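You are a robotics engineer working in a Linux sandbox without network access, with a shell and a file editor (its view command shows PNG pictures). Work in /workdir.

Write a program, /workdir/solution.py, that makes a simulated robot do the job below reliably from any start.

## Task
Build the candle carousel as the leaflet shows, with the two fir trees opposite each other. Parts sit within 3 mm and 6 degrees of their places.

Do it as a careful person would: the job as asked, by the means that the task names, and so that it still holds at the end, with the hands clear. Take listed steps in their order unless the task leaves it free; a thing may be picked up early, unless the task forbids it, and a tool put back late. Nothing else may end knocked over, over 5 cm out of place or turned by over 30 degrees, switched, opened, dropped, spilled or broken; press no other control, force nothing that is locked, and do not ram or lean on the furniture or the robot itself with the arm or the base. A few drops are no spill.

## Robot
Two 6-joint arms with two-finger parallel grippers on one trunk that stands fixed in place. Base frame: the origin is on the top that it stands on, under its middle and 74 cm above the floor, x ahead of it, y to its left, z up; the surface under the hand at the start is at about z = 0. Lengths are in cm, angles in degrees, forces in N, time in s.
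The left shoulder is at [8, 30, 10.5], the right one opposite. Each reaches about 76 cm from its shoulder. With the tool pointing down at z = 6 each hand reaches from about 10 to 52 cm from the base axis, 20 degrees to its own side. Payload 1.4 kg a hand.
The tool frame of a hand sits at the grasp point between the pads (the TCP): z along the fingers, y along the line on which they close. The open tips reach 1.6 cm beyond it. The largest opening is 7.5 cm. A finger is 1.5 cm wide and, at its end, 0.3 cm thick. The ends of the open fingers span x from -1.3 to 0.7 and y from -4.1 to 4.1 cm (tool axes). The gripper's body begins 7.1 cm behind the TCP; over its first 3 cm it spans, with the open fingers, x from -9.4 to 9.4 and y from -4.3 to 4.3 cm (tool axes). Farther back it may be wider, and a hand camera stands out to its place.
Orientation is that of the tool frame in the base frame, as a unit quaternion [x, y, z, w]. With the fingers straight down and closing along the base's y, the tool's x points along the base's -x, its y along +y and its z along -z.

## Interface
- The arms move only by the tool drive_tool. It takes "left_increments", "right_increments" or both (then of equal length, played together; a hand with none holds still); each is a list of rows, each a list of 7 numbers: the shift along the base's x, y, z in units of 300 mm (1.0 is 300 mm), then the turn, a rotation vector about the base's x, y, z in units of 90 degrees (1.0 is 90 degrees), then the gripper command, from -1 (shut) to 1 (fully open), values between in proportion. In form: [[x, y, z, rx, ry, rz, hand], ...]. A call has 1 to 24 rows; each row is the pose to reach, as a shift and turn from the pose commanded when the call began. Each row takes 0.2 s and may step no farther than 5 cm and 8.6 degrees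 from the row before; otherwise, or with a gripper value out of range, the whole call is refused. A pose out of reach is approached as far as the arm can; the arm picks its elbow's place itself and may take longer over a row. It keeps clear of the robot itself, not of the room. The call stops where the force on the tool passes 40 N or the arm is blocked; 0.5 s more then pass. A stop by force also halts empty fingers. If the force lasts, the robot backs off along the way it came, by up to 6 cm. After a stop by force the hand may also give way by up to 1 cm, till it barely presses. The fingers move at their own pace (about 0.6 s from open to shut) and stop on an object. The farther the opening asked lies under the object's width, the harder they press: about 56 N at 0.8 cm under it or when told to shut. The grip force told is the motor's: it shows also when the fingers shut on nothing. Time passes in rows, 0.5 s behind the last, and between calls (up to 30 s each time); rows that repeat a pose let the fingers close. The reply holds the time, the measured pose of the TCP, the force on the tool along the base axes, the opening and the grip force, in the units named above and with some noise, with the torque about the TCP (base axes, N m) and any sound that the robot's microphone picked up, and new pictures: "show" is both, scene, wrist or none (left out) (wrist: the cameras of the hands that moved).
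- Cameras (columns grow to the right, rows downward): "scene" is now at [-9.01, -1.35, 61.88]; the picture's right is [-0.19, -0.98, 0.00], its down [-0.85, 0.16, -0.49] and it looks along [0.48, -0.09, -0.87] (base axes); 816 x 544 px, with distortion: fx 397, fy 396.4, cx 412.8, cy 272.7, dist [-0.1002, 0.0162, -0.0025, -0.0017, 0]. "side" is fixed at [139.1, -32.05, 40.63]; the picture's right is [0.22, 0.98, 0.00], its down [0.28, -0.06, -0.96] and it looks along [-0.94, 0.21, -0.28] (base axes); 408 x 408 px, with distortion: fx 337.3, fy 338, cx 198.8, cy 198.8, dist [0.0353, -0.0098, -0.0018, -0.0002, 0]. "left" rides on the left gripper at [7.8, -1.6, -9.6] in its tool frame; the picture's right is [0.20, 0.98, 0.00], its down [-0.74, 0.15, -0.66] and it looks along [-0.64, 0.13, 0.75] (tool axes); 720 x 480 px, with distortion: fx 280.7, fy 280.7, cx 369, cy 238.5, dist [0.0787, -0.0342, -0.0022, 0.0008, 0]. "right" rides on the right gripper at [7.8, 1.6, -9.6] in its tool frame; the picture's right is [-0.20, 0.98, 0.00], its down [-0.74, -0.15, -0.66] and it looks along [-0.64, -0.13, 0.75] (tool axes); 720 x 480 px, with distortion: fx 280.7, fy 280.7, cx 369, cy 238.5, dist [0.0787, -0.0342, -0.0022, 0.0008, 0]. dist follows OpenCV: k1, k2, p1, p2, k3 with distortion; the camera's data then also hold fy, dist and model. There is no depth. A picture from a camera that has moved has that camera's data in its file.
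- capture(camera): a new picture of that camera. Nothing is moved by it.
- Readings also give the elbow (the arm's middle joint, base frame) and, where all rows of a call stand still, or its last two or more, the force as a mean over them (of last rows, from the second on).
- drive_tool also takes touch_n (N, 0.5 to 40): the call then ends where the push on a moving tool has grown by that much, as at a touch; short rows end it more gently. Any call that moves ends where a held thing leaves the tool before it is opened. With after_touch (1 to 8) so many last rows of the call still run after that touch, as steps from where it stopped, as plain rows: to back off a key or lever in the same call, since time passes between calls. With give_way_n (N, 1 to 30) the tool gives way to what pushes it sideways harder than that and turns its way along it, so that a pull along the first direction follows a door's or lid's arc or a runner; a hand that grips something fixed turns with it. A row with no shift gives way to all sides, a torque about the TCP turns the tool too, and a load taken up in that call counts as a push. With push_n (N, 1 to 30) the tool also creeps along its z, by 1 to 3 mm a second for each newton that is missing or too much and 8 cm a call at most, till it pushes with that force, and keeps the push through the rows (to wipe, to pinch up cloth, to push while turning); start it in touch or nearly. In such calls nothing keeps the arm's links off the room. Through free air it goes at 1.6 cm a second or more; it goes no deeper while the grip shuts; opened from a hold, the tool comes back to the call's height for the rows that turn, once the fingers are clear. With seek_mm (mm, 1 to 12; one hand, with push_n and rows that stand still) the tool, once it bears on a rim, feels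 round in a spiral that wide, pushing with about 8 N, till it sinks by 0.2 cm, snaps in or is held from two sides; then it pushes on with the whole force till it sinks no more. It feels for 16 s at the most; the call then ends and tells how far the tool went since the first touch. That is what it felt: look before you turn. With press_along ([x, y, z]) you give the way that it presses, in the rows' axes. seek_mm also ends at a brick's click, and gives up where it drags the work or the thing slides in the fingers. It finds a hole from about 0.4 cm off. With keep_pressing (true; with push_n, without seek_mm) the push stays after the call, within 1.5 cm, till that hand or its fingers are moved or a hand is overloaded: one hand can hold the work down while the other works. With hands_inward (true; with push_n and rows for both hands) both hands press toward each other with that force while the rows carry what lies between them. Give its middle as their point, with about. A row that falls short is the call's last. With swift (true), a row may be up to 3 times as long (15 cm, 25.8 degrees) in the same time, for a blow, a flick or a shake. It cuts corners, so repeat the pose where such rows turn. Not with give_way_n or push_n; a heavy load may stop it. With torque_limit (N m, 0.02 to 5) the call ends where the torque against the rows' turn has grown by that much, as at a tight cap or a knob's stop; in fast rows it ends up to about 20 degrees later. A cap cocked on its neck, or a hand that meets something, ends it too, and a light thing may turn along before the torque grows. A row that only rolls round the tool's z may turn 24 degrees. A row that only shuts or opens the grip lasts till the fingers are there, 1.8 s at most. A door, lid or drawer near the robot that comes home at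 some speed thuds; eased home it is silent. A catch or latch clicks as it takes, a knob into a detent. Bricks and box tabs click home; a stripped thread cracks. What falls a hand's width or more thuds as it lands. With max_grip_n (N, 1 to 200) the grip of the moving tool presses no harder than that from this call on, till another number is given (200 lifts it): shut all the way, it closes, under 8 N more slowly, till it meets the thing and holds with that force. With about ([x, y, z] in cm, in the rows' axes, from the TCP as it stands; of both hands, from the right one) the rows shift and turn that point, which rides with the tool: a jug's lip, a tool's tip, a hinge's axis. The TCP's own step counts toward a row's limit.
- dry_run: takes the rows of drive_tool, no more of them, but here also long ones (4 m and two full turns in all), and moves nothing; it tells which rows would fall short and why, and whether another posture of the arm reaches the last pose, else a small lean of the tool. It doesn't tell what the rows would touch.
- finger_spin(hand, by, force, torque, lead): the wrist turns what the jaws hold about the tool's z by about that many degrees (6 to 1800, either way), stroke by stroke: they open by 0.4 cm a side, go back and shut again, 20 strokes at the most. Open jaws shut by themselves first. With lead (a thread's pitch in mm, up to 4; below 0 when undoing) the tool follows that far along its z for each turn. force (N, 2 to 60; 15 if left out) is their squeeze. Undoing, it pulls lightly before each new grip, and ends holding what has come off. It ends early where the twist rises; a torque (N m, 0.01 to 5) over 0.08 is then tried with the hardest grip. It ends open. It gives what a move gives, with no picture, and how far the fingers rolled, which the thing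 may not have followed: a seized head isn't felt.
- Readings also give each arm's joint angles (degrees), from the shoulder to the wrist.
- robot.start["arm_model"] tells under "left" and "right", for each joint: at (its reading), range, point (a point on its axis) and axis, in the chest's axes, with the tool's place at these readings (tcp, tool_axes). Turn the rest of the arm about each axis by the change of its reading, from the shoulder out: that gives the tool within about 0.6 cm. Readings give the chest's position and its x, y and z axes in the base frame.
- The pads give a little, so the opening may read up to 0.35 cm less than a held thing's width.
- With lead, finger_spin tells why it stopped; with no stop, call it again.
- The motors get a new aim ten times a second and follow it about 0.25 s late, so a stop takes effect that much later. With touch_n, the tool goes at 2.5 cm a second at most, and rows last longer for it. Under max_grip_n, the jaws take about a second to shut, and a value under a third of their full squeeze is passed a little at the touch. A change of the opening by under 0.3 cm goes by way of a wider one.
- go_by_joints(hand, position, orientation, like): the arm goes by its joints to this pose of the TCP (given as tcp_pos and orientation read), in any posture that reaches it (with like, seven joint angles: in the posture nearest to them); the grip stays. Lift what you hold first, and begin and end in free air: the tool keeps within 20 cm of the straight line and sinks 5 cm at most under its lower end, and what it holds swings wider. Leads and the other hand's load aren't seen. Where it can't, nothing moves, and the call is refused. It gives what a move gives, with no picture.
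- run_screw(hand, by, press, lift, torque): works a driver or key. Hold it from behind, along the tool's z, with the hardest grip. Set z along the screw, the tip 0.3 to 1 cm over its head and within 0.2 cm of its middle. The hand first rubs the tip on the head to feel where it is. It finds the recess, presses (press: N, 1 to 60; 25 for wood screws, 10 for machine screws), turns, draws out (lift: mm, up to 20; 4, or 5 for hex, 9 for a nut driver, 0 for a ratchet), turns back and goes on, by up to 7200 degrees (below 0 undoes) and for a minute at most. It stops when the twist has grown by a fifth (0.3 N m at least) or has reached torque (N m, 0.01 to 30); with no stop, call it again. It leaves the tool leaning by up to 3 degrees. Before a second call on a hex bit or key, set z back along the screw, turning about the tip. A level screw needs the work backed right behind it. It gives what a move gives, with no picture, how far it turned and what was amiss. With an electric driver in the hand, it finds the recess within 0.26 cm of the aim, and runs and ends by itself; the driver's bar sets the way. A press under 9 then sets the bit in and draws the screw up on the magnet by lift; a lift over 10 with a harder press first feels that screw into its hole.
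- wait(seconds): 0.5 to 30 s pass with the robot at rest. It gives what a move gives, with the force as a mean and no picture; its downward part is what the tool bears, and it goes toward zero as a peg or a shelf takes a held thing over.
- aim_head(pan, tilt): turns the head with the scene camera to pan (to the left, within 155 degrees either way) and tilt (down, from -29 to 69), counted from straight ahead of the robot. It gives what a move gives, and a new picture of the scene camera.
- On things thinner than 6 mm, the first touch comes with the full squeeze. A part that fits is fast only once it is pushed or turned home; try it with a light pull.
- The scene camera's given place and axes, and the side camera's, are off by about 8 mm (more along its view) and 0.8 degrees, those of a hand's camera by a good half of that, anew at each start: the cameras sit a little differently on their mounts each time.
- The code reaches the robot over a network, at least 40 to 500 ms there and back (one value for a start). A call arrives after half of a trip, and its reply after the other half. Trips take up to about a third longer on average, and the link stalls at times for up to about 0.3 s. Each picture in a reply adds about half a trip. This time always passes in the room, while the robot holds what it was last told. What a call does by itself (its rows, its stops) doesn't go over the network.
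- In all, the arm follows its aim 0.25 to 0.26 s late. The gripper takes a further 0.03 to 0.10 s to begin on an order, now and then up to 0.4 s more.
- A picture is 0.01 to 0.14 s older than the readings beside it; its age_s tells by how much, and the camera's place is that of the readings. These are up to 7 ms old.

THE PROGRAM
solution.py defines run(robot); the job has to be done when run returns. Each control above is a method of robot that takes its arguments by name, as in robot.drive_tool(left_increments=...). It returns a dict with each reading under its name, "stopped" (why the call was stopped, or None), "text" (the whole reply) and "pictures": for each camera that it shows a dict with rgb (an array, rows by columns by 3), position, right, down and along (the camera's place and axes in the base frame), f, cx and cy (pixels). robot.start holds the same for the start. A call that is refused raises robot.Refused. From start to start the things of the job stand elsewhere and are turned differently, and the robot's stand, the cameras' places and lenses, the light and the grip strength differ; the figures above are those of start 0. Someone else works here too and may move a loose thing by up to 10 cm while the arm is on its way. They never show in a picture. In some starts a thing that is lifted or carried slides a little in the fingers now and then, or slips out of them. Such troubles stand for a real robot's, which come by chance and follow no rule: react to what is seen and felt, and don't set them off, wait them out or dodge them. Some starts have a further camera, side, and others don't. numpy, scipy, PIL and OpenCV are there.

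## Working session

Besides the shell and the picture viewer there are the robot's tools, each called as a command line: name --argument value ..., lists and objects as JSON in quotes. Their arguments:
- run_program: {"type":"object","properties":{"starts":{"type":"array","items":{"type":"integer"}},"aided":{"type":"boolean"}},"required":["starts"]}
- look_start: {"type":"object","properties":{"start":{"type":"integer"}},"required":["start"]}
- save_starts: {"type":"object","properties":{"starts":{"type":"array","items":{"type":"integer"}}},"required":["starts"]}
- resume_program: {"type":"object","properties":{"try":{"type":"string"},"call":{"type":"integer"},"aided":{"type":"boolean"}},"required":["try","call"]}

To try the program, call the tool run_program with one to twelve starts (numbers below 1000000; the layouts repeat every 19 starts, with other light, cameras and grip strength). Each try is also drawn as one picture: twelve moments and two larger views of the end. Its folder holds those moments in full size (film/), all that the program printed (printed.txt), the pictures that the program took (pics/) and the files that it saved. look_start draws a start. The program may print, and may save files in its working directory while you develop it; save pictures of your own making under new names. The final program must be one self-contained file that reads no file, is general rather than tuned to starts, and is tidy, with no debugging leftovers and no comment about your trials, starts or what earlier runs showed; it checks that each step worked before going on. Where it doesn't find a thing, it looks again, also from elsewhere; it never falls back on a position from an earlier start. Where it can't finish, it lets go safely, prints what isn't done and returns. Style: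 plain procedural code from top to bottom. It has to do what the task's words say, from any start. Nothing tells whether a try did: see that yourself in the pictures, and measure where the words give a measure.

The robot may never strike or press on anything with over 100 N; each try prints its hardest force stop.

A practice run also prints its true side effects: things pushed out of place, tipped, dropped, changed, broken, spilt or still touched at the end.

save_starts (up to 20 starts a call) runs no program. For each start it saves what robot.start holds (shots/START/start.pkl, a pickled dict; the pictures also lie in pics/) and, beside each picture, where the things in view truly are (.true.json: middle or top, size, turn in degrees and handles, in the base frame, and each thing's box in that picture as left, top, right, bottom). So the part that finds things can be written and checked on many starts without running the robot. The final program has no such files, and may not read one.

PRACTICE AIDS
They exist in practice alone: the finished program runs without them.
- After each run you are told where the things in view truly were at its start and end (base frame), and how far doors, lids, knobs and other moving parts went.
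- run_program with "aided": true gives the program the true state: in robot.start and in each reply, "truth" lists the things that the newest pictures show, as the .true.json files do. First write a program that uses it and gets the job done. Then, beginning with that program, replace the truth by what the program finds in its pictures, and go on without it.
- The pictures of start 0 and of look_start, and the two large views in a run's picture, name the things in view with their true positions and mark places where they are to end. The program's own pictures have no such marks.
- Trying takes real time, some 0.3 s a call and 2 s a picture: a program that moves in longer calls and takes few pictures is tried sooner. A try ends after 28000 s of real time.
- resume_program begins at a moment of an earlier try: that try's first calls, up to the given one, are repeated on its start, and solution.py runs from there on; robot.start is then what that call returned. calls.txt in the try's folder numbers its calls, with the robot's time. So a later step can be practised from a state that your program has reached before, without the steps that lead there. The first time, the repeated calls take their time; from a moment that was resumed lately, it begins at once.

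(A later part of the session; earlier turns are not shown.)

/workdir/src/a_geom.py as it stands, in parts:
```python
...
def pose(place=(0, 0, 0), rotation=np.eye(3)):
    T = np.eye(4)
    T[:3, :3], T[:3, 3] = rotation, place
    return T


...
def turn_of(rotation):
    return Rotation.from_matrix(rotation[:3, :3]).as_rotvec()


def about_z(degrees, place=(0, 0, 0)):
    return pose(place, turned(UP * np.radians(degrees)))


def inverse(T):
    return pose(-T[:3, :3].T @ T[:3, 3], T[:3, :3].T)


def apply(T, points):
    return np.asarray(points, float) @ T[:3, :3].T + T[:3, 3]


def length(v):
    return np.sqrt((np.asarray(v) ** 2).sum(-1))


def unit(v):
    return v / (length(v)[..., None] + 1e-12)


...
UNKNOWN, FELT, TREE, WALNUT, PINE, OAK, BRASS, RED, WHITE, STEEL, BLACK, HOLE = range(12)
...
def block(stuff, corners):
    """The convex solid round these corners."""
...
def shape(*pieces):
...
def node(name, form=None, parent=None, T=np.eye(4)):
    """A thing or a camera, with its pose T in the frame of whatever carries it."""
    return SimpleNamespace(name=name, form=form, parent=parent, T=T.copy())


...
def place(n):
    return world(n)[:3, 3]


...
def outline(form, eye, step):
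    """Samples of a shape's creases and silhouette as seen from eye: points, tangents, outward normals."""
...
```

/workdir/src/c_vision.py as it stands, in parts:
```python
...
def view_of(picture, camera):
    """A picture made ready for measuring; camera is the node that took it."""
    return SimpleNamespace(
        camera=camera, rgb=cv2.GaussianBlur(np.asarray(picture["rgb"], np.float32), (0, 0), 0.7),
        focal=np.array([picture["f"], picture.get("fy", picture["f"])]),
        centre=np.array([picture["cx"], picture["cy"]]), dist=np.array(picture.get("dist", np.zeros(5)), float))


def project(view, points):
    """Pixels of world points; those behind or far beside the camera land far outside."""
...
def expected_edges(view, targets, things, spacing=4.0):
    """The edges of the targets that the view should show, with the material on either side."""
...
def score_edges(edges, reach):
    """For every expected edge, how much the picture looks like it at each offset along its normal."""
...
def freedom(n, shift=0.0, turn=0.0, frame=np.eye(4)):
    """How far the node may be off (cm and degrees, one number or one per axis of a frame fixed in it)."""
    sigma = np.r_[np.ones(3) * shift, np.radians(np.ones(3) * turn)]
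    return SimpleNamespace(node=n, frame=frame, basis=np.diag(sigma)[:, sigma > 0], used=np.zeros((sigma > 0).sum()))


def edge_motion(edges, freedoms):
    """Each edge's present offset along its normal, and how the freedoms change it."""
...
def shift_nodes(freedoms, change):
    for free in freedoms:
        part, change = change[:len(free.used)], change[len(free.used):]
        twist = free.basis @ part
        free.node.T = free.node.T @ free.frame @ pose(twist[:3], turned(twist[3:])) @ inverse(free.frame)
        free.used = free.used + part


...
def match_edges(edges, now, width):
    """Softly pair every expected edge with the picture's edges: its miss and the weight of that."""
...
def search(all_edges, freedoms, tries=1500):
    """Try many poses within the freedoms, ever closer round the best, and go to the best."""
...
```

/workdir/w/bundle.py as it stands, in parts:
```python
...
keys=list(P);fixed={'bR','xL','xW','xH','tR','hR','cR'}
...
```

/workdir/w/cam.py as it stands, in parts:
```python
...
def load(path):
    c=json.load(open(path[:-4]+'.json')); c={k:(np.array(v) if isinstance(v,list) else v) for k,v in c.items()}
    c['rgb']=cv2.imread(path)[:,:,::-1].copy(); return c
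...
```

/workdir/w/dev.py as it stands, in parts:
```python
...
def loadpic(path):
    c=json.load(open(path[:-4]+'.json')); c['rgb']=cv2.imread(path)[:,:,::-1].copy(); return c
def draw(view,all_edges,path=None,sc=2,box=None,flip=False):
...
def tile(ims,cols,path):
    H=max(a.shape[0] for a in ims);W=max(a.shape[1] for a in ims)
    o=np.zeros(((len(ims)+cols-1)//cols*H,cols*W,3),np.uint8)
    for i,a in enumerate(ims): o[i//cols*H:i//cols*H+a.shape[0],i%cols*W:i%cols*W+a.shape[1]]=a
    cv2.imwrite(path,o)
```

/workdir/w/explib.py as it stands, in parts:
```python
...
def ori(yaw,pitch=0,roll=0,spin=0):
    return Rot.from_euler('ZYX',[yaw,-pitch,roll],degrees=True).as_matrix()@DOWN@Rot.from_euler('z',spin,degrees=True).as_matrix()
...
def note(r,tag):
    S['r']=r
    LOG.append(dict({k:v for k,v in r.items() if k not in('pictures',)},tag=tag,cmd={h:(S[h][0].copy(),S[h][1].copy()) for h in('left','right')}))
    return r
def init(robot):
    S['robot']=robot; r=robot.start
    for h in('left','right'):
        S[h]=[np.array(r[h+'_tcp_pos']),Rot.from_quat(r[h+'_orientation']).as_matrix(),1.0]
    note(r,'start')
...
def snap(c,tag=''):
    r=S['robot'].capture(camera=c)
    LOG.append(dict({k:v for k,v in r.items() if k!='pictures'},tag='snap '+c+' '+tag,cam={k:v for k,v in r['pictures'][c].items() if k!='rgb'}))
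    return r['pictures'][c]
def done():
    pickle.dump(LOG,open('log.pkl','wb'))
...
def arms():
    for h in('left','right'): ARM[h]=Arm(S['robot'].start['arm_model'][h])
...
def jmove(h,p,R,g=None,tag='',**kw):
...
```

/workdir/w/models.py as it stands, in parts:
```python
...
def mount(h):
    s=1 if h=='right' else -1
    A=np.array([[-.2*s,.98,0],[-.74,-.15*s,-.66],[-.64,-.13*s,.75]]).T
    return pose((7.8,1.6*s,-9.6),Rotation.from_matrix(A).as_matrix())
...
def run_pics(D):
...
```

```bash
cd /workdir && cat w/t10.py w/bundle.py w/e3.py; ls start0/pics shots/3 shots/3/pics; python3 -c "
import pickle
s=pickle.load(open('shots/3/start.pkl','rb'));print(s.keys());print(s['arm_model']);print(s['text'][:1500])"
```

```text
exec(open('dev.py').read())
from kin import Arm
from scipy.optimize import least_squares
O=pickle.load(open('poses1.pkl','rb'))
def grav(A,q):
    p,R,Pp,Ax=A.fk(q,True)
    masses=[((Pp[1]+Pp[2])/2,1.3,1),((Pp[2]+Pp[3])/2,1.0,2),(Pp[4],.45,3),(Pp[5],.4,4),(p-R[:,2]*10,.7,5)]
    return np.array([sum(m*9.81*np.cross(c-Pp[j],-UP)@Ax[j]/100 for c,m,l in masses if l>=j) for j in range(6)])
for st in(7,4):
  am=pickle.load(open(f'../shots/{st}/start.pkl','rb'))['arm_model']
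  for h in('right','left'):
    A=Arm(am[h]);S=[o for f,o in O.items() if o['h']==h and o['D'].endswith(f'start{st}') and o['sup']>.45]
    for o in S:
        o['Tr']=o['C']@inverse(mount(h));o['g']=grav(A,o['q']);p,R,Pp,Ax=A.fk(o['q'],True);o['J']=np.vstack([np.cross(Ax,o['Tr'][:3,3]-Pp).T,Ax.T])
    M=np.mean([inverse(o['T'])@o['C'] for o in S],0);print(st,h,len(S),'read mount',M[:3,3].round(2),M[:3,:3].T.round(3).tolist(),'fk err',np.abs([A.fk(o['q'])[0]-o['T'][:3,3] for o in S]).max(0))
    Y=[];X=[]
    for o in S:
        Tt=o['true']@inverse(mount(h));R=o['Tr'][:3,:3]
        Y.append(np.r_[Tt[:3,3]-o['Tr'][:3,3],turn_of(Tt[:3,:3]@R.T)])
        B=np.zeros((6,6));B[:3,:3]=R;B[3:,3:]=R
        X.append(np.c_[o['J']*np.radians(1),B*[1,1,1,.01745,.01745,.01745],(o['J']*o['g']*np.radians(1))[:,1:5],np.eye(6)[:,:3]])
    Y=np.array(Y);X=np.array(X);W=np.r_[[1/.05]*3,[1/.003]*3]
    for nm,sig in [('offs+mount',[2]*6+[.4]*3+[.4]*3+[1e-6]*4+[1e-6]*3),('+grav',[2]*6+[.4]*3+[.4]*3+[.5]*4+[1e-6]*3),('+base',[2]*6+[.4]*3+[2]*3+[.5]*4+[.5]*3)]:
        Z=(X*W[:,None]*sig).reshape(-1,len(sig));c=np.linalg.solve(Z.T@Z+np.eye(len(sig)),Z.T@(Y*W).ravel())*sig
        r=Y-X@c;print('  ',nm,'rms',r[:,:3].std(0).round(2),np.degrees(r[:,3:].std(0)).round(2),c.round(2).tolist())
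    if st==7 and h=='right':
        for o,x in zip(S,r): print(o['D'][:3],o['q'].round(),np.degrees(np.linalg.lstsq(o['J']*W[:,None],x*W,rcond=1e-2)[0]).round(1),x[:3].round(2))
exec(open('dev.py').read())
import sys
res=pickle.load(open('poses0.pkl','rb'))
F=forms(P);N=layout(F);T0=[n.T.copy() for n in N]
if os.path.exists('bundle.pkl'):
    res,Ts=pickle.load(open('bundle.pkl','rb'))
    for n,T in zip(N,Ts): n.T=T
V=[]
for D,stp in [('004_start7',3),('004_start4',5),('005_start7',1)]:
  for s in run_pics('../runs/'+D)[::stp]:
    pic=loadpic(s.file);C=camera_pose(pic);M=inverse(s.T)@C
    H,cam,fi=hand_nodes(s.h,res[s.file][0]@inverse(M),s.gap,M)
    late=D=='005_start7' and int(os.path.basename(s.file)[:3])>33
    V.append(SimpleNamespace(v=view_of(pic,cam),H=H,occ=[H]+fi,file=s.file,late=late))
keys=list(P);fixed={'bR','xL','xW','xH','tR','hR','cR'}
free=[k for k in keys if k not in fixed];P0=dict(P)
def stepof(form,e,view): return 4.0*max(length(e-np.clip(e,form.low,form.high))+3,getattr(form,'coarse',0))/view.focal[0]
for it,(reach,width) in enumerate(eval(sys.argv[1])):
    F=forms(P)
    for n in N: n.form=F[n.name]
    dF={}
    for k in free:
        G=forms(dict(P,**{k:P[k]+1e-3}))
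        dF[k]={n:G[n] for n in G if G[n].lines.shape==F[n].lines.shape and not(np.array_equal(G[n].bands,F[n].bands) and np.array_equal(G[n].lines,F[n].lines))}
    nf=[freedom(n,(1,1,0)) for n in N];sig=np.r_[[3 if k=='vbA' else .3 for k in free],np.repeat([.3 if n.name in('mat','rack','vane','stand') else .02 for n in N],2)]
    cur=np.r_[[P[k]-P0[k] for k in free],np.concatenate([(inverse(T)@n.T)[:2,3] for n,T in zip(N,T0)])]
    A=np.diag(1/sig**2);b=-cur/sig**2;back=[];tot=0;cnt=0
    for w in V:
        tg=[n for n in N if not(w.late and n.name=='turntable')]
        E=expected_edges(w.v,tg,N+w.occ);score_edges(E,reach);fr=freedom(w.H,1,3)
        now,mot=edge_motion(E,[fr]+nf);miss,wt=match_edges(E,now,width);tot+=wt.sum();cnt+=E.weight.sum()
        Jp=np.zeros((len(now),len(free)));eye=place(w.v.camera)
        for i,n in enumerate(tg):
            m=E.owner==i
            if not m.any(): continue
            e=apply(inverse(n.T),eye);st=stepof(n.form,e,w.v);p0=outline(n.form,e,st)[0]
            for j,k in enumerate(free):
                if n.name in dF[k]:
                    p1=outline(dF[k][n.name],e,st)[0]
                    if len(p1)==len(p0) and np.abs(p1-p0).max()<.05: Jp[m,j]=((project(w.v,apply(n.T,p1[E.serial[m]]))-E.pixels[m])*E.normal[m]).sum(1)/1e-3
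        Jc=mot[:,:6];Jg=np.c_[Jp,mot[:,6:]];wt=wt*.3
        Hc=Jc.T*wt@Jc+.1*np.eye(6);B=Jc.T*wt@Jg;gc=Jc.T@(wt*miss)
        X=np.linalg.solve(Hc,np.c_[B,gc]);A+=Jg.T*wt@Jg-B.T@X[:,:-1];b+=Jg.T@(wt*miss)-B.T@X[:,-1];back.append((fr,X))
    d=np.linalg.solve(A,b)
    for fr,X in back: shift_nodes([fr],X[:,-1]-X[:,:-1]@d)
    for k,x in zip(free,d): P[k]+=x
    shift_nodes(nf,d[len(free):]);print(it,round(tot/cnt,3),flush=True)
sd=np.sqrt(np.diag(np.linalg.inv(A)))
print(' '.join(f'{k}={P[k]:.2f}'+('?' if s>.03 else '') for k,s in zip(free,sd)))
print([(n.name,n.T[:2,3].round(2).tolist()) for n in N if n.name in('mat','rack','vane','hub','base')])
json.dump(P,open('P.json','w'))
for w in V: res[w.file]=(world(w.v.camera),0)
pickle.dump((res,[n.T for n in N]),open('bundle.pkl','wb'))
def run(robot):
    init(robot); arms()
    def v(h,p,*o):
        if jmove(h,p,ori(*o),tag='view'): snap(h)
    jmove('right',[46,-22,16],ori(12,25))
    v('right',[55,-10,9],25,38); v('right',[58,-8,10],25,38); v('right',[57,-10,9],0,40);v('right',[57,-9,9],45,44)
    v('right',[57,-19,7.5],-30,42); v('right',[60,-22,7.5],-25,46); v('right',[56,-24,7],5,42); v('right',[60,-30,7],0,42)
    v('right',[64,-20,8],10,48);v('right',[70,-24,9],5,54); v('right',[62,-32,8],10,42)
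    jmove('right',[46,-20,14],ori(20,25))
    v('right',[29,-12,10],100,25);v('right',[27,-9,7],100,36); v('right',[26,-9,5],90,42); v('right',[22,-10,7],70,36)
    v('right',[18,-5,10],85,25);v('right',[17,-4,6],85,35); v('right',[16,-6,14],75,35)
    jmove('right',[25,-14,13],ori(60,20)); jmove('right',[38,-6,12],ori(45,20))
    v('right',[35,3,9],55,32);v('right',[34,4,8.5],70,38);v('right',[31,8,9.5],65,36)
    jmove('right',[38,-6,13],ori(45,20));jmove('right',[44,-22,14],ori(12,20))
    v('left',[27,20,11],-90,25);v('left',[25,20,10],-80,38);v('left',[30,17,10.5],-85,36);v('left',[35,13,10.5],-80,36);v('left',[40,15,11],-60,30)
    v('left',[33,22,11],-60,36);v('left',[22,18,9],-50,10);v('left',[20,13,8],-60,20);v('left',[15,13,9],-75,20);v('left',[14,13,14],-75,30)
    jmove('left',[25,20,13],ori(-40,10));snap('scene')
    done()
shots/3:
pics
start.pkl

shots/3/pics:
000_left.json
000_left.png
000_left.true.json
000_right.json
000_right.png
000_right.true.json
000_scene.json
000_scene.png
000_scene.true.json
000_side.json
000_side.png
000_side.true.json

start0/pics:
000_left.json
000_left.png
000_right.json
000_right.png
000_scene.json
000_scene.png
000_side.json
000_side.png
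dict_keys(['stopped', 'text', 'time_s', 'left_tcp_pos', 'left_orientation', 'left_contact_force', 'left_moment', 'left_finger_gap', 'left_grasp_force', 'left_joint angles', 'left_elbow', 'right_tcp_pos', 'right_orientation', 'right_contact_force', 'right_moment', 'right_finger_gap', 'right_grasp_force', 'right_joint angles', 'right_elbow', 'chest position', 'chest axes', 'head pan, tilt', 'pictures', 'arm_model'])
{'left': {'at': [0.41, 25.32, 0.0, 75.35, 79.91, 89.61, 0.35], 'range': [[-148.0, 173.0], [-88.0, 118.0], [0.0, 0.0], [2.0, 175.0], [-88.0, 88.0], [2.0, 178.0], [-118.0, 118.0]], 'point': [[6.0, 30.0, -4.09], [8.0, 29.98, 0.0], [8.0, 29.98, 0.0], [19.29, 29.9, 23.87], [44.48, 29.72, 25.23], [48.35, 29.7, 17.79], [44.37, 29.7, 14.3]], 'axis': [[0.0, 0.0, -1.0], [0.0071, 1.0, 0.0], [0.0, 0.0, 0.0], [0.0071, 1.0, 0.0], [0.0071, 1.0, 0.0], [0.9999, -0.0071, -0.0101], [0.0102, 0.0068, 0.9999]], 'slides': [False, False, False, False, False, False, False], 'tcp': [39.83, 29.62, 1.25], 'tool_axes': [[-1.0, 0.001, 0.0101], [0.0009, 1.0, -0.0068], [-0.0102, -0.0068, -0.9999]]}, 'right': {'at': [0.35, 25.85, 0.0, 73.6, 81.98, 89.81, 0.42], 'range': [[-148.0, 173.0], [-88.0, 118.0], [0.0, 0.0], [2.0, 175.0], [-88.0, 88.0], [2.0, 178.0], [-118.0, 118.0]], 'point': [[6.0, -30.0, -4.09], [8.0, -29.99, 0.0], [8.0, -29.99, 0.0], [19.51, -29.91, 23.76], [44.66, -29.76, 25.66], [48.43, -29.74, 18.16], [44.39, -29.75, 14.73]], 'axis': [[0.0, 0.0, 1.0], [-0.0061, 1.0, 0.0], [0.0, 0.0, 0.0], [-0.0061, 1.0, 0.0], [-0.0061, 1.0, 0.0], [-0.9997, -0.0061, 0.025], [-0.025, 0.0032, -0.9997]], 'slides': [False, False, False, False, False, False, False], 'tcp': [39.66, -29.71, 1.75], 'tool_axes': [[-0.9997, 0.0012, 0.025], [0.0013, 1.0, 0.0031], [-0.025, 0.0032, -0.9997]]}}
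time_s: 0.0
left_tcp_pos: [39.84, 29.61, 11.74]
left_orientation: [0.001, 1.0, -0.003, -0.005]
left_contact_force: [0.1, -0.8, 0.1]
left_moment: [-0.02, 0.02, -0.01]
left_finger_gap: 7.47
left_grasp_force: 0.2
left_joint angles: [0.4, 25.3, 0.0, 75.3, 79.9, 89.6, 0.3]
left_elbow: [19.29, 29.79, 34.4]
right_tcp_pos: [39.64, -29.71, 12.26]
right_orientation: [0.001, 1.0, 0.002, -0.012]
right_contact_force: [-0.3, 0.1, 0.4]
right_moment: [0.01, -0.04, -0.02]
right_finger_gap: 7.49
right_grasp_force: 0.0
right_joint angles: [0.4, 25.8, 0.0, 73.6, 82.0, 89.8, 0.4]
right_elbow: [19.57, -30.02, 34.44]
chest position: [0.0, -0.0, 10.51]
chest axes: [[1.0, 0.0, 0.0], [0.0, 1.0, 0.0], [0.0, 0.0, 1.0]]
head pan, tilt: [5.5, 57.8]
```

View /workdir/start0/pics/000_scene.png

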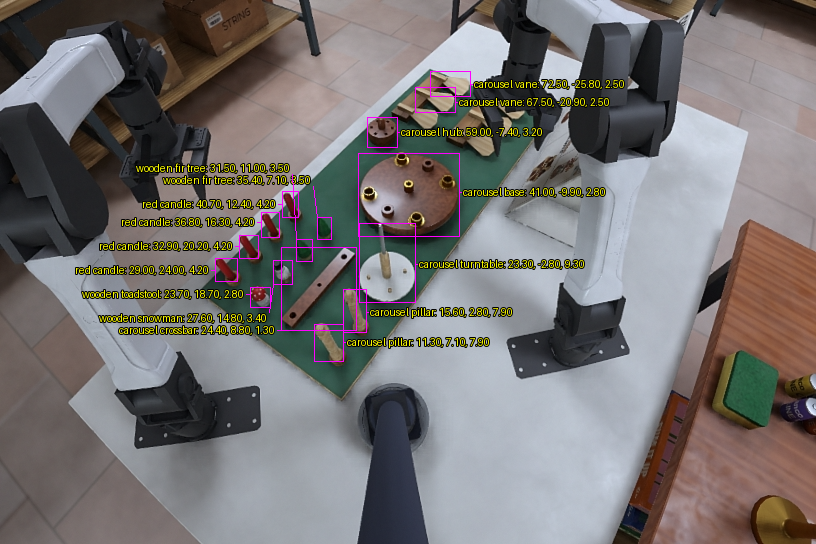

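```bash
cd /workdir && cat w/mont.py w/mont2.py; ls runs/005_start7/pics | grep png | tr '\n' ' '; python3 - <<'E'
import cv2,numpy as np
ims=[cv2.imread(f'shots/{s}/pics/000_{c}.png') for s,c in ((3,'left'),(3,'right'),(5,'left'),(8,'left'))]
cv2.imwrite('w/a.png',np.vstack([np.hstack(ims[:2]),np.hstack(ims[2:])]))
E
```

```text
import sys,cv2,numpy as np,os
# mont.py out cols scale files...   (file may be path:x0,y0,x1,y1)
out,cols,sc=sys.argv[1],int(sys.argv[2]),float(sys.argv[3]); ims=[]
for f in sys.argv[4:]:
    box=None
    if ':' in f: f,b=f.split(':');box=[int(x) for x in b.split(',')]
    a=cv2.imread(f)
    if box: a=a[box[1]:box[3],box[0]:box[2]]
    a=cv2.resize(a,None,fx=sc,fy=sc,interpolation=cv2.INTER_CUBIC if sc>1 else cv2.INTER_AREA)
    cv2.putText(a,os.path.basename(f)[:-4],(3,14),0,.45,(0,255,255),1); ims.append(a)
H=max(a.shape[0] for a in ims);W=max(a.shape[1] for a in ims)
rows=(len(ims)+cols-1)//cols;o=np.zeros((rows*H,cols*W,3),np.uint8)
for i,a in enumerate(ims): o[i//cols*H:i//cols*H+a.shape[0],i%cols*W:i%cols*W+a.shape[1]]=a
cv2.imwrite(out,o)
import sys,cv2,numpy as np,os
# upright montage of the useful top part of wrist pictures: out cols scale files
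out,cols,sc=sys.argv[1],int(sys.argv[2]),float(sys.argv[3]); ims=[]
for f in sys.argv[4:]:
    a=cv2.imread(f)[:340][::-1,::-1]
    a=cv2.resize(a,None,fx=sc,fy=sc,interpolation=cv2.INTER_CUBIC if sc>1 else cv2.INTER_AREA)
    cv2.putText(a,os.path.basename(f)[:-4],(3,14),0,.45,(0,255,255),1); ims.append(a)
while len(ims)%cols: ims.append(ims[0]*0)
cv2.imwrite(out,np.vstack([np.hstack(ims[i:i+cols]) for i in range(0,len(ims),cols)]))
000_left.png 000_right.png 000_scene.png 000_side.png 003_right.png 005_right.png 008_right.png 010_right.png 013_right.png 015_right.png 017_right.png 019_right.png 022_right.png 024_right.png 026_right.png 030_right.png 032_right.png 035_right.png 037_right.png 039_right.png 041_right.png 044_right.png 049_right.png 051_right.png 053_right.png 058_left.png 060_left.png 063_left.png 065_left.png 067_left.png 069_left.png 072_left.png 074_left.png 076_left.png 078_left.png 081_scene.png 
```

View /workdir/w/a.png

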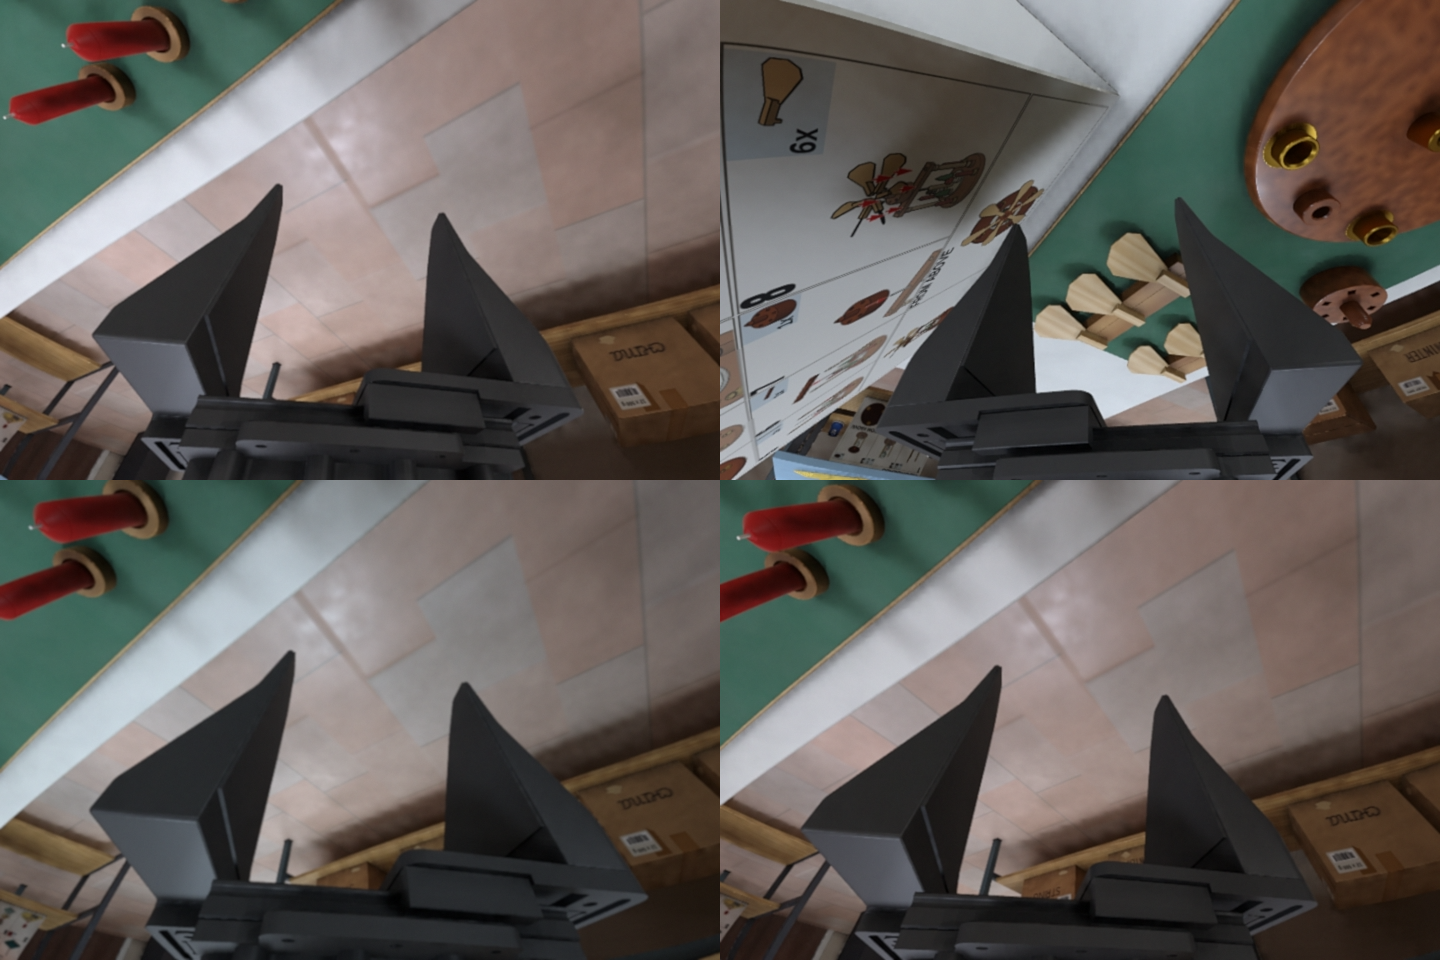

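```bash
cd /workdir && cat > w/e4.py <<'E'
def run(robot):
    init(robot); arms()
    jmove('right',[24,-18,14],ori(30,5))
    for g in (1,.3,-.4,-.9):
        row=[[0,0,0,0,0,0,g]]*5
        note(robot.drive_tool(left_increments=row,right_increments=row,show='none'),'grip')
        snap('left');snap('right')
    done()
E
cat w/explib.py w/e4.py > solution.py
```

```text
(no output)
```

run_program --starts '[0,1,2,3,5,6]' --aided true

```text
start 0: the program ran to its end; ended at 11 s after 13 calls; force stops 0; side effects: none; picture: runs/006_start0/film.png
truly, at the start (base frame, cm): carousel base middle [41.0, -9.9, 2.8], turned 135.0 degrees; carousel turntable middle [23.3, -2.8, 9.3], turned 135.0 degrees; wooden fir tree middle [35.4, 7.1, 3.5], turned 135.0 degrees; wooden snowman middle [27.6, 14.8, 3.4], turned 135.0 degrees; wooden fir tree middle [31.5, 11.0, 3.5], turned 135.0 degrees; wooden toadstool middle [23.7, 18.7, 2.8], turned 135.0 degrees; red candle middle [40.7, 12.4, 4.2], turned 135.0 degrees; red candle middle [36.8, 16.3, 4.2], turned 135.0 degrees; red candle middle [32.9, 20.2, 4.2], turned 135.0 degrees; red candle middle [29.0, 24.0, 4.2], turned 135.0 degrees; carousel pillar middle [15.6, 2.8, 7.9], turned 135.0 degrees; carousel pillar middle [11.3, 7.1, 7.9], turned 135.0 degrees; carousel crossbar middle [24.4, 8.8, 1.3], turned 135.0 degrees; carousel hub middle [59.0, -7.4, 3.2], turned 135.0 degrees; carousel vane middle [72.5, -25.8, 2.5], turned -135.0 degrees; carousel vane middle [67.5, -20.9, 2.5], turned -135.0 degrees
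truly, at the end (base frame, cm): carousel base middle [41.0, -9.9, 2.8], turned 135.0 degrees; carousel turntable middle [23.3, -2.8, 9.3], turned 135.0 degrees; wooden fir tree middle [35.4, 7.1, 3.5], turned 135.0 degrees; wooden snowman middle [27.6, 14.8, 3.4], turned 135.0 degrees; wooden fir tree middle [31.5, 11.0, 3.5], turned 135.0 degrees; wooden toadstool middle [23.7, 18.7, 2.8], turned 135.0 degrees; red candle middle [40.7, 12.4, 4.2], turned 135.0 degrees; red candle middle [36.8, 16.3, 4.2], turned 135.0 degrees; red candle middle [32.9, 20.2, 4.2], turned 135.0 degrees; red candle middle [29.0, 24.0, 4.2], turned 135.0 degrees; carousel pillar middle [15.6, 2.8, 7.9], turned 135.0 degrees; carousel pillar middle [11.3, 7.1, 7.9], turned 135.0 degrees; carousel crossbar middle [24.4, 8.8, 1.3], turned 135.0 degrees; carousel hub middle [59.0, -7.4, 3.2], turned 135.0 degrees; carousel vane middle [72.5, -25.8, 2.5], turned -135.0 degrees; carousel vane middle [67.5, -20.9, 2.5], turned -135.0 degrees

start 1: the program ran to its end; ended at 11 s after 13 calls; force stops 0; side effects: none; picture: runs/006_start1/film.png
truly, at the start (base frame, cm): carousel base middle [41.0, -9.9, 2.8], turned 135.0 degrees; carousel turntable middle [23.3, -2.8, 9.3], turned 135.0 degrees; wooden fir tree middle [35.4, 7.1, 3.5], turned 135.0 degrees; wooden snowman middle [27.6, 14.8, 3.4], turned 135.0 degrees; wooden fir tree middle [31.5, 11.0, 3.5], turned 135.0 degrees; wooden toadstool middle [23.7, 18.7, 2.8], turned 135.0 degrees; red candle middle [40.7, 12.4, 4.2], turned 135.0 degrees; red candle middle [36.8, 16.3, 4.2], turned 135.0 degrees; red candle middle [32.9, 20.2, 4.2], turned 135.0 degrees; red candle middle [29.0, 24.0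, 4.2], turned 135.0 degrees; carousel pillar middle [15.6, 2.8, 7.9], turned 135.0 degrees; carousel pillar middle [11.3, 7.1, 7.9], turned 135.0 degrees; carousel crossbar middle [24.4, 8.8, 1.3], turned 135.0 degrees; carousel hub middle [59.0, -7.4, 3.2], turned 135.0 degrees; carousel vane middle [72.5, -25.8, 2.5], turned -135.0 degrees; carousel vane middle [67.5, -20.9, 2.5], turned -135.0 degrees
truly, at the end (base frame, cm): carousel base middle [41.0, -9.9, 2.8], turned 135.0 degrees; carousel turntable middle [23.3, -2.8, 9.3], turned 135.0 degrees; wooden fir tree middle [35.4, 7.1, 3.5], turned 135.0 degrees; wooden snowman middle [27.6, 14.8, 3.4], turned 135.0 degrees; wooden fir tree middle [31.5, 11.0, 3.5], turned 135.0 degrees; wooden toadstool middle [23.7, 18.7, 2.8], turned 135.0 degrees; red candle middle [40.7, 12.4, 4.2], turned 135.0 degrees; red candle middle [36.8, 16.3, 4.2], turned 135.0 degrees; red candle middle [32.9, 20.2, 4.2], turned 135.0 degrees; red candle middle [29.0, 24.0, 4.2], turned 135.0 degrees; carousel pillar middle [15.6, 2.8, 7.9], turned 135.0 degrees; carousel pillar middle [11.3, 7.1, 7.9], turned 135.0 degrees; carousel crossbar middle [24.4, 8.8, 1.3], turned 135.0 degrees; carousel hub middle [59.0, -7.4, 3.2], turned 135.0 degrees; carousel vane middle [72.5, -25.8, 2.5], turned -135.0 degrees; carousel vane middle [67.5, -20.9, 2.5], turned -135.0 degrees

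start 2: the program ran to its end; ended at 14 s after 13 calls; force stops 0; side effects: none; picture: runs/006_start2/film.png
truly, at the start (base frame, cm): carousel base middle [41.0, -9.9, 2.8], turned 135.0 degrees; carousel turntable middle [23.3, -2.8, 9.3], turned 135.0 degrees; wooden fir tree middle [35.4, 7.1, 3.5], turned 135.0 degrees; wooden snowman middle [27.6, 14.8, 3.4], turned 135.0 degrees; wooden fir tree middle [31.5, 11.0, 3.5], turned 135.0 degrees; wooden toadstool middle [23.7, 18.7, 2.8], turned 135.0 degrees; red candle middle [40.7, 12.4, 4.2], turned 135.0 degrees; red candle middle [36.8, 16.3, 4.2], turned 135.0 degrees; red candle middle [32.9, 20.2, 4.2], turned 135.0 degrees; red candle middle [29.0, 24.0, 4.2], turned 135.0 degrees; carousel pillar middle [15.6, 2.8, 7.9], turned 135.0 degrees; carousel pillar middle [11.3, 7.1, 7.9], turned 135.0 degrees; carousel crossbar middle [24.4, 8.8, 1.3], turned 135.0 degrees; carousel hub middle [59.0, -7.4, 3.2], turned 135.0 degrees; carousel vane middle [72.5, -25.8, 2.5], turned -135.0 degrees; carousel vane middle [67.5, -20.9, 2.5], turned -135.0 degrees
truly, at the end (base frame, cm): carousel base middle [41.0, -9.9, 2.8], turned 135.0 degrees; carousel turntable middle [23.3, -2.8, 9.3], turned 135.0 degrees; wooden fir tree middle [35.4, 7.1, 3.5], turned 135.0 degrees; wooden snowman middle [27.6, 14.8, 3.4], turned 135.0 degrees; wooden fir tree middle [31.5, 11.0, 3.5], turned 135.0 degrees; wooden toadstool middle [23.7, 18.7, 2.8], turned 135.0 degrees; red candle middle [40.7, 12.4, 4.2], turned 135.0 degrees; red candle middle [36.8, 16.3, 4.2], turned 135.0 degrees; red candle middle [32.9, 20.2, 4.2], turned 135.0 degrees; red candle middle [29.0, 24.0,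 4.2], turned 135.0 degrees; carousel pillar middle [15.6, 2.8, 7.9], turned 135.0 degrees; carousel pillar middle [11.3, 7.1, 7.9], turned 135.0 degrees; carousel crossbar middle [24.4, 8.8, 1.3], turned 135.0 degrees; carousel hub middle [59.0, -7.4, 3.2], turned 135.0 degrees; carousel vane middle [72.5, -25.8, 2.5], turned -135.0 degrees; carousel vane middle [67.5, -20.9, 2.5], turned -135.0 degrees

start 3: the program ran to its end; ended at 10 s after 13 calls; force stops 0; side effects: none; picture: runs/006_start3/film.png
truly, at the start (base frame, cm): carousel base middle [41.0, -9.9, 2.8], turned 135.0 degrees; carousel turntable middle [23.3, -2.8, 9.3], turned 135.0 degrees; wooden fir tree middle [35.4, 7.1, 3.5], turned 135.0 degrees; wooden snowman middle [27.6, 14.8, 3.4], turned 135.0 degrees; wooden fir tree middle [31.5, 11.0, 3.5], turned 135.0 degrees; wooden toadstool middle [23.7, 18.7, 2.8], turned 135.0 degrees; red candle middle [40.7, 12.4, 4.2], turned 135.0 degrees; red candle middle [36.8, 16.3, 4.2], turned 135.0 degrees; red candle middle [32.9, 20.2, 4.2], turned 135.0 degrees; red candle middle [29.0, 24.0, 4.2], turned 135.0 degrees; carousel pillar middle [15.6, 2.8, 7.9], turned 135.0 degrees; carousel pillar middle [11.3, 7.1, 7.9], turned 135.0 degrees; carousel crossbar middle [24.4, 8.8, 1.3], turned 135.0 degrees; carousel hub middle [59.0, -7.4, 3.2], turned 135.0 degrees; carousel vane middle [72.5, -25.8, 2.5], turned -135.0 degrees; carousel vane middle [67.5, -20.9, 2.5], turned -135.0 degrees
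truly, at the end (base frame, cm): carousel base middle [41.0, -9.9, 2.8], turned 135.0 degrees; carousel turntable middle [23.3, -2.8, 9.3], turned 135.0 degrees; wooden fir tree middle [35.4, 7.1, 3.5], turned 135.0 degrees; wooden snowman middle [27.6, 14.8, 3.4], turned 135.0 degrees; wooden fir tree middle [31.5, 11.0, 3.5], turned 135.0 degrees; wooden toadstool middle [23.7, 18.7, 2.8], turned 135.0 degrees; red candle middle [40.7, 12.4, 4.2], turned 135.0 degrees; red candle middle [36.8, 16.3, 4.2], turned 135.0 degrees; red candle middle [32.9, 20.2, 4.2], turned 135.0 degrees; red candle middle [29.0, 24.0, 4.2], turned 135.0 degrees; carousel pillar middle [15.6, 2.8, 7.9], turned 135.0 degrees; carousel pillar middle [11.3, 7.1, 7.9], turned 135.0 degrees; carousel crossbar middle [24.4, 8.8, 1.3], turned 135.0 degrees; carousel hub middle [59.0, -7.4, 3.2], turned 135.0 degrees; carousel vane middle [72.5, -25.8, 2.5], turned -135.0 degrees; carousel vane middle [67.5, -20.9, 2.5], turned -135.0 degrees

start 5: the program ran to its end; ended at 12 s after 13 calls; force stops 0; side effects: none; picture: runs/006_start5/film.png
truly, at the start (base frame, cm): carousel base middle [41.0, -9.9, 2.8], turned 135.0 degrees; carousel turntable middle [23.3, -2.8, 9.3], turned 135.0 degrees; wooden fir tree middle [35.4, 7.1, 3.5], turned 135.0 degrees; wooden snowman middle [27.6, 14.8, 3.4], turned 135.0 degrees; wooden fir tree middle [31.5, 11.0, 3.5], turned 135.0 degrees; wooden toadstool middle [23.7, 18.7, 2.8], turned 135.0 degrees; red candle middle [40.7, 12.4, 4.2], turned 135.0 degrees; red candle middle [36.8, 16.3, 4.2], turned 135.0 degrees; red candle middle [32.9, 20.2, 4.2], turned 135.0 degrees; red candle middle [29.0, 24.0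, 4.2], turned 135.0 degrees; carousel pillar middle [15.6, 2.8, 7.9], turned 135.0 degrees; carousel pillar middle [11.3, 7.1, 7.9], turned 135.0 degrees; carousel crossbar middle [24.4, 8.8, 1.3], turned 135.0 degrees; carousel hub middle [59.0, -7.4, 3.2], turned 135.0 degrees; carousel vane middle [72.5, -25.8, 2.5], turned -135.0 degrees; carousel vane middle [67.5, -20.9, 2.5], turned -135.0 degrees
truly, at the end (base frame, cm): carousel base middle [41.0, -9.9, 2.8], turned 135.0 degrees; carousel turntable middle [23.3, -2.8, 9.3], turned 135.0 degrees; wooden fir tree middle [35.4, 7.1, 3.5], turned 135.0 degrees; wooden snowman middle [27.6, 14.8, 3.4], turned 135.0 degrees; wooden fir tree middle [31.5, 11.0, 3.5], turned 135.0 degrees; wooden toadstool middle [23.7, 18.7, 2.8], turned 135.0 degrees; red candle middle [40.7, 12.4, 4.2], turned 135.0 degrees; red candle middle [36.8, 16.3, 4.2], turned 135.0 degrees; red candle middle [32.9, 20.2, 4.2], turned 135.0 degrees; red candle middle [29.0, 24.0, 4.2], turned 135.0 degrees; carousel pillar middle [15.6, 2.8, 7.9], turned 135.0 degrees; carousel pillar middle [11.3, 7.1, 7.9], turned 135.0 degrees; carousel crossbar middle [24.4, 8.8, 1.3], turned 135.0 degrees; carousel hub middle [59.0, -7.4, 3.2], turned 135.0 degrees; carousel vane middle [72.5, -25.8, 2.5], turned -135.0 degrees; carousel vane middle [67.5, -20.9, 2.5], turned -135.0 degrees

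start 6: the program ran to its end; ended at 11 s after 13 calls; force stops 0; side effects: none; picture: runs/006_start6/film.png
truly, at the start (base frame, cm): carousel base middle [41.0, -9.9, 2.8], turned 135.0 degrees; carousel turntable middle [23.3, -2.8, 9.3], turned 135.0 degrees; wooden fir tree middle [35.4, 7.1, 3.5], turned 135.0 degrees; wooden snowman middle [27.6, 14.8, 3.4], turned 135.0 degrees; wooden fir tree middle [31.5, 11.0, 3.5], turned 135.0 degrees; wooden toadstool middle [23.7, 18.7, 2.8], turned 135.0 degrees; red candle middle [40.7, 12.4, 4.2], turned 135.0 degrees; red candle middle [36.8, 16.3, 4.2], turned 135.0 degrees; red candle middle [32.9, 20.2, 4.2], turned 135.0 degrees; red candle middle [29.0, 24.0, 4.2], turned 135.0 degrees; carousel pillar middle [15.6, 2.8, 7.9], turned 135.0 degrees; carousel pillar middle [11.3, 7.1, 7.9], turned 135.0 degrees; carousel crossbar middle [24.4, 8.8, 1.3], turned 135.0 degrees; carousel hub middle [59.0, -7.4, 3.2], turned 135.0 degrees; carousel vane middle [72.5, -25.8, 2.5], turned -135.0 degrees; carousel vane middle [67.5, -20.9, 2.5], turned -135.0 degrees
truly, at the end (base frame, cm): carousel base middle [41.0, -9.9, 2.8], turned 135.0 degrees; carousel turntable middle [23.3, -2.8, 9.3], turned 135.0 degrees; wooden fir tree middle [35.4, 7.1, 3.5], turned 135.0 degrees; wooden snowman middle [27.6, 14.8, 3.4], turned 135.0 degrees; wooden fir tree middle [31.5, 11.0, 3.5], turned 135.0 degrees; wooden toadstool middle [23.7, 18.7, 2.8], turned 135.0 degrees; red candle middle [40.7, 12.4, 4.2], turned 135.0 degrees; red candle middle [36.8, 16.3, 4.2], turned 135.0 degrees; red candle middle [32.9, 20.2, 4.2], turned 135.0 degrees; red candle middle [29.0, 24.0,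 4.2], turned 135.0 degrees; carousel pillar middle [15.6, 2.8, 7.9], turned 135.0 degrees; carousel pillar middle [11.3, 7.1, 7.9], turned 135.0 degrees; carousel crossbar middle [24.4, 8.8, 1.3], turned 135.0 degrees; carousel hub middle [59.0, -7.4, 3.2], turned 135.0 degrees; carousel vane middle [72.5, -25.8, 2.5], turned -135.0 degrees; carousel vane middle [67.5, -20.9, 2.5], turned -135.0 degrees
```

```bash
cd /workdir && ls runs/006_start1/pics | grep png | tr '\n' ' '; python3 - <<'E'
import cv2,numpy as np,glob
fs=sorted(glob.glob('runs/006_start1/pics/0*_right.png'))[1:]
ims=[cv2.resize((255*(cv2.imread(f)[130:430,130:650]/255)**.55).astype(np.uint8),None,fx=1.45,fy=1.45,interpolation=cv2.INTER_CUBIC) for f in fs]
cv2.imwrite('w/a.png',np.vstack([np.hstack(ims[:2]),np.hstack(ims[2:])]))
E
```

```text
000_left.png 000_right.png 000_scene.png 000_side.png 003_left.png 004_right.png 007_left.png 008_right.png 010_left.png 011_right.png 013_left.png 014_right.png 
```

View /workdir/w/a.png

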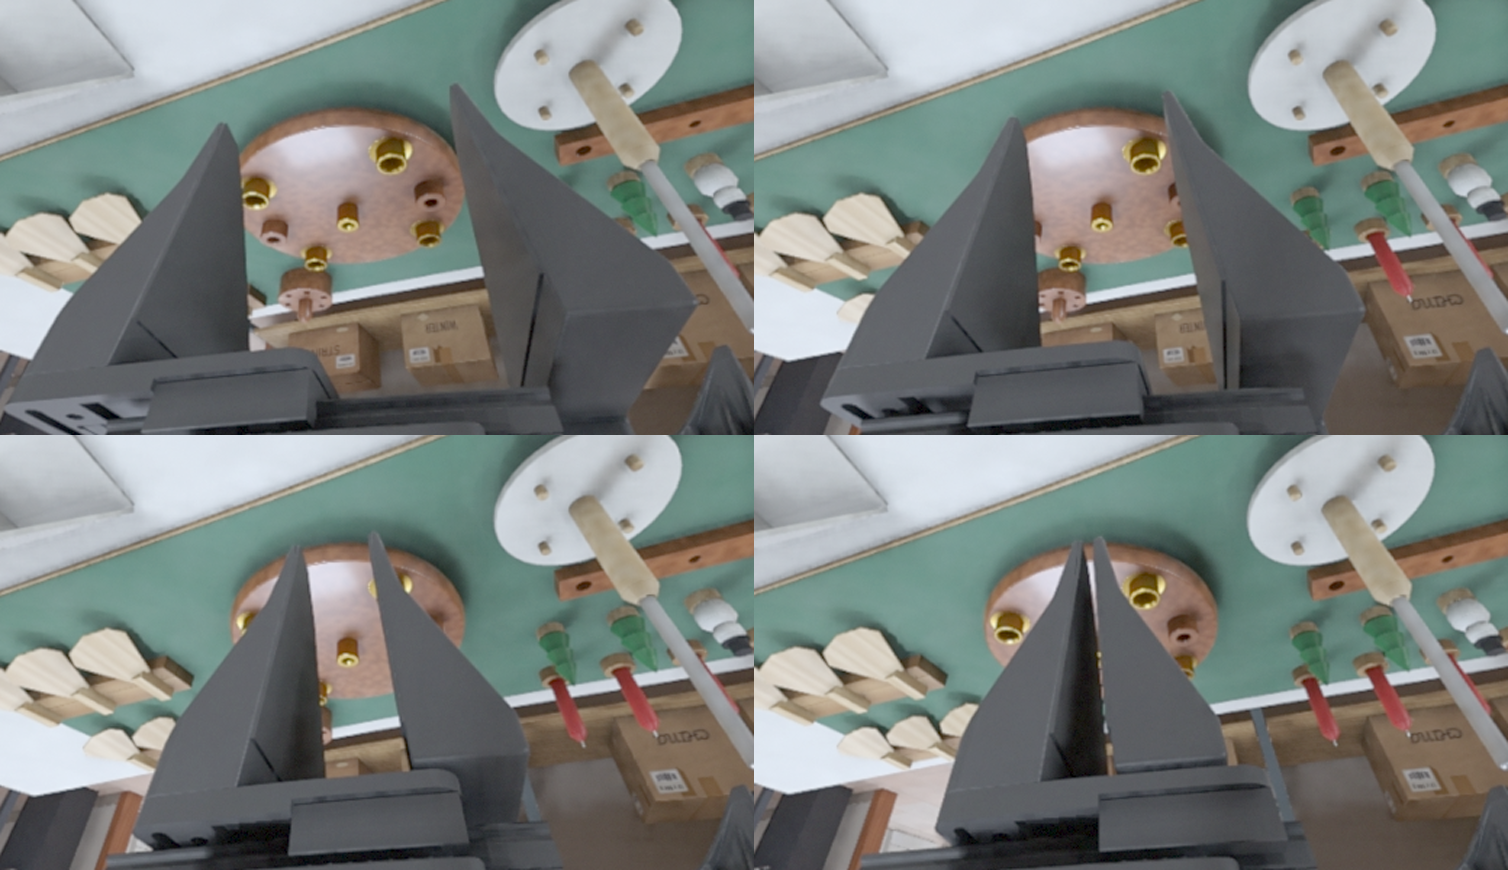

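```bash
cd /workdir/w && export OMP_NUM_THREADS=1 && cat > fing.py <<'E'
exec(open('dev.py').read())
import sys
ZS=[1.6,1.0,0.,-1.2,-2.6,-4.4]
G=dict(x0=0.,yi=0.)
for i,(x,y) in enumerate([(.25,.25),(.5,.35),(.75,.5),(1.0,.85),(1.4,1.5),(1.9,2.3)]): G[f'x{i}']=x;G[f'y{i}']=y
def fform(G):
    L=[np.array([(G['x0']+s*G[f'x{i}'],y,ZS[i]) for s,y in((-1,G['yi']),(1,G['yi']),(1,G[f'y{i}']),(-1,G[f'y{i}']))]) for i in range(len(ZS))]
    f=shape(*[block(BLACK,np.r_[a,b]) for a,b in zip(L,L[1:])])
    out=[(-1,-1,0),(1,-1,0),(1,1,0),(-1,1,0)]
    f.lines=np.array([np.r_[a[k],b[k],unit(np.array(out[k],float))] for a,b in zip(L,L[1:]) for k in range(4)]+[np.r_[L[0][k],L[0][(k+1)%4],0,0,1] for k in range(4)])
    return f
def both(G):
    f=fform(G);g=fform(dict(G,x0=-G['x0']));return f,g
C=[]
for D in sorted(glob.glob('../runs/006_start*')):
    S=run_pics(D)
    for h in('left','right'): C.append(SimpleNamespace(h=h,name=D[-6:]+h,pics=[(loadpic(s.file),s.gap) for s in S if s.h==h]))
for st in list(range(7,19))+[100,1001,54321,777777]:
    for h in('left','right'): C.append(SimpleNamespace(h=h,name=f'{st}{h}',pics=[(loadpic(f'../shots/{st}/pics/000_{h}.png'),7.48)]))
for c in C:
    c.cam=node('cam',None,None,mount(c.h));c.fr=freedom(c.cam,.5,.45);c.V=[]
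    for p,gap in c.pics: c.V.append((view_of(p,c.cam),[node('f',None,None,pose((0,gap/2,0))),node('f',None,None,about_z(180,(0,-gap/2,0)))]))
if os.path.exists('fing.pkl'):
    G,Ts=pickle.load(open('fing.pkl','rb'))
    for c,(T,u) in zip(C,Ts): c.cam.T=T;c.fr.used=u
keys=list(G)
for it,(reach,width,srch) in enumerate(eval(sys.argv[1])):
    FF=both(G);dF={k:both(dict(G,**{k:G[k]+1e-3})) for k in keys}
    A=np.eye(len(keys))/.3**2;b=np.zeros(len(keys));back=[];tot=cnt=0
    for c in C:
        for v,fi in c.V: fi[0].form,fi[1].form=FF
        if srch:
            E=[expected_edges(v,fi,fi) for v,fi in c.V]
            for e in E: score_edges(e,srch)
            search(E,[c.fr])
        Hc=np.eye(6);gc=-c.fr.used.copy();B=np.zeros((6,len(keys)));c.E=[];t0=c0=0
        for v,fi in c.V:
            E=expected_edges(v,fi,fi);score_edges(E,reach);now,Jc=edge_motion(E,[c.fr]);miss,wt=match_edges(E,now,width);E.found=wt;c.E.append(E)
            t0+=wt.sum();c0+=E.weight.sum();Jp=np.zeros((len(now),len(keys)))
            for i,n in enumerate(fi):
                m=E.owner==i;e=apply(inverse(n.T),place(c.cam));st=4.0*(length(e-np.clip(e,n.form.low,n.form.high))+3)/v.focal[0];p0=outline(n.form,e,st)[0]
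                for j,k in enumerate(keys):
                    p1=outline(dF[k][i],e,st)[0]
                    if len(p1)==len(p0): Jp[m,j]=((project(v,apply(n.T,p1[E.serial[m]]))-E.pixels[m])*E.normal[m]).sum(1)/1e-3
            wt=wt*.5;Hc+=Jc.T*wt@Jc;gc+=Jc.T@(wt*miss);B+=Jc.T*wt@Jp;A+=Jp.T*wt@Jp;b+=Jp.T@(wt*miss)
        X=np.linalg.solve(Hc,np.c_[B,gc]);A-=B.T@X[:,:-1];b-=B.T@X[:,-1];back.append((c.fr,X));tot+=t0;cnt+=c0;c.sup=t0/c0
    d=np.linalg.solve(A,b)
    for fr,X in back: shift_nodes([fr],X[:,-1]-X[:,:-1]@d)
    for k,x in zip(keys,d): G[k]+=x
    print(it,round(tot/cnt,3),end='; ',flush=True)
print({k:round(v,2) for k,v in G.items()})
U=np.array([np.r_[c.cam.T[:3,3]-mount(c.h)[:3,3],np.degrees(turn_of(c.cam.T[:3,:3]@mount(c.h)[:3,:3].T))] for c in C]);print(U.mean(0),U.std(0));print(np.array([c.sup for c in C]).round(2))
pickle.dump((G,[(c.cam.T,c.fr.used) for c in C]),open('fing.pkl','wb'))
tile([draw(c.V[k][0],c.E,sc=2,box=(180,150,560,400)) for c,k in((C[3],0),(C[3],2),(C[4],1),(C[4],3))],2,'a.png')
E
rm -f fing.pkl; time python3 fing.py "[(12,6,36),(12,5,0),(12,4,16),(10,3,0),(8,3,12),(6,2,0),(6,1.5,0),(6,1.2,8),(4,1,0),(4,1,0)]"
```

```text
0 0.548; 1 0.593; 2 0.588; 3 0.587; 4 0.583; 5 0.553; 6 0.518; 7 0.46; 8 0.444; 9 0.449; {'x0': np.float64(1.44), 'yi': np.float64(0.03), 'y0': np.float64(0.3), 'x1': np.float64(1.43), 'y1': np.float64(0.43), 'x2': np.float64(1.42), 'y2': np.float64(0.61), 'x3': np.float64(1.61), 'y3': np.float64(0.72), 'x4': np.float64(1.63), 'y4': np.float64(1.27), 'x5': np.float64(2.78), 'y5': np.float64(1.41)}
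[ 2.461 -0.047  0.065 -0.084 -0.335 -0.132] [0.339 0.322 0.361 0.508 0.206 0.315]
[0.51 0.49 0.43 0.46 0.51 0.47 0.5  0.49 0.46 0.45 0.5  0.48 0.46 0.39 0.36 0.42 0.41 0.41 0.4  0.42 0.34 0.43 0.47 0.4  0.46 0.4  0.4  0.41 0.43 0.39 0.42 0.41 0.44
 0.41 0.4  0.42 0.41 0.37 0.38 0.34 0.46 0.46 0.4  0.39]
real	0m18.521s
user	0m17.150s
sys	0m1.144s
```

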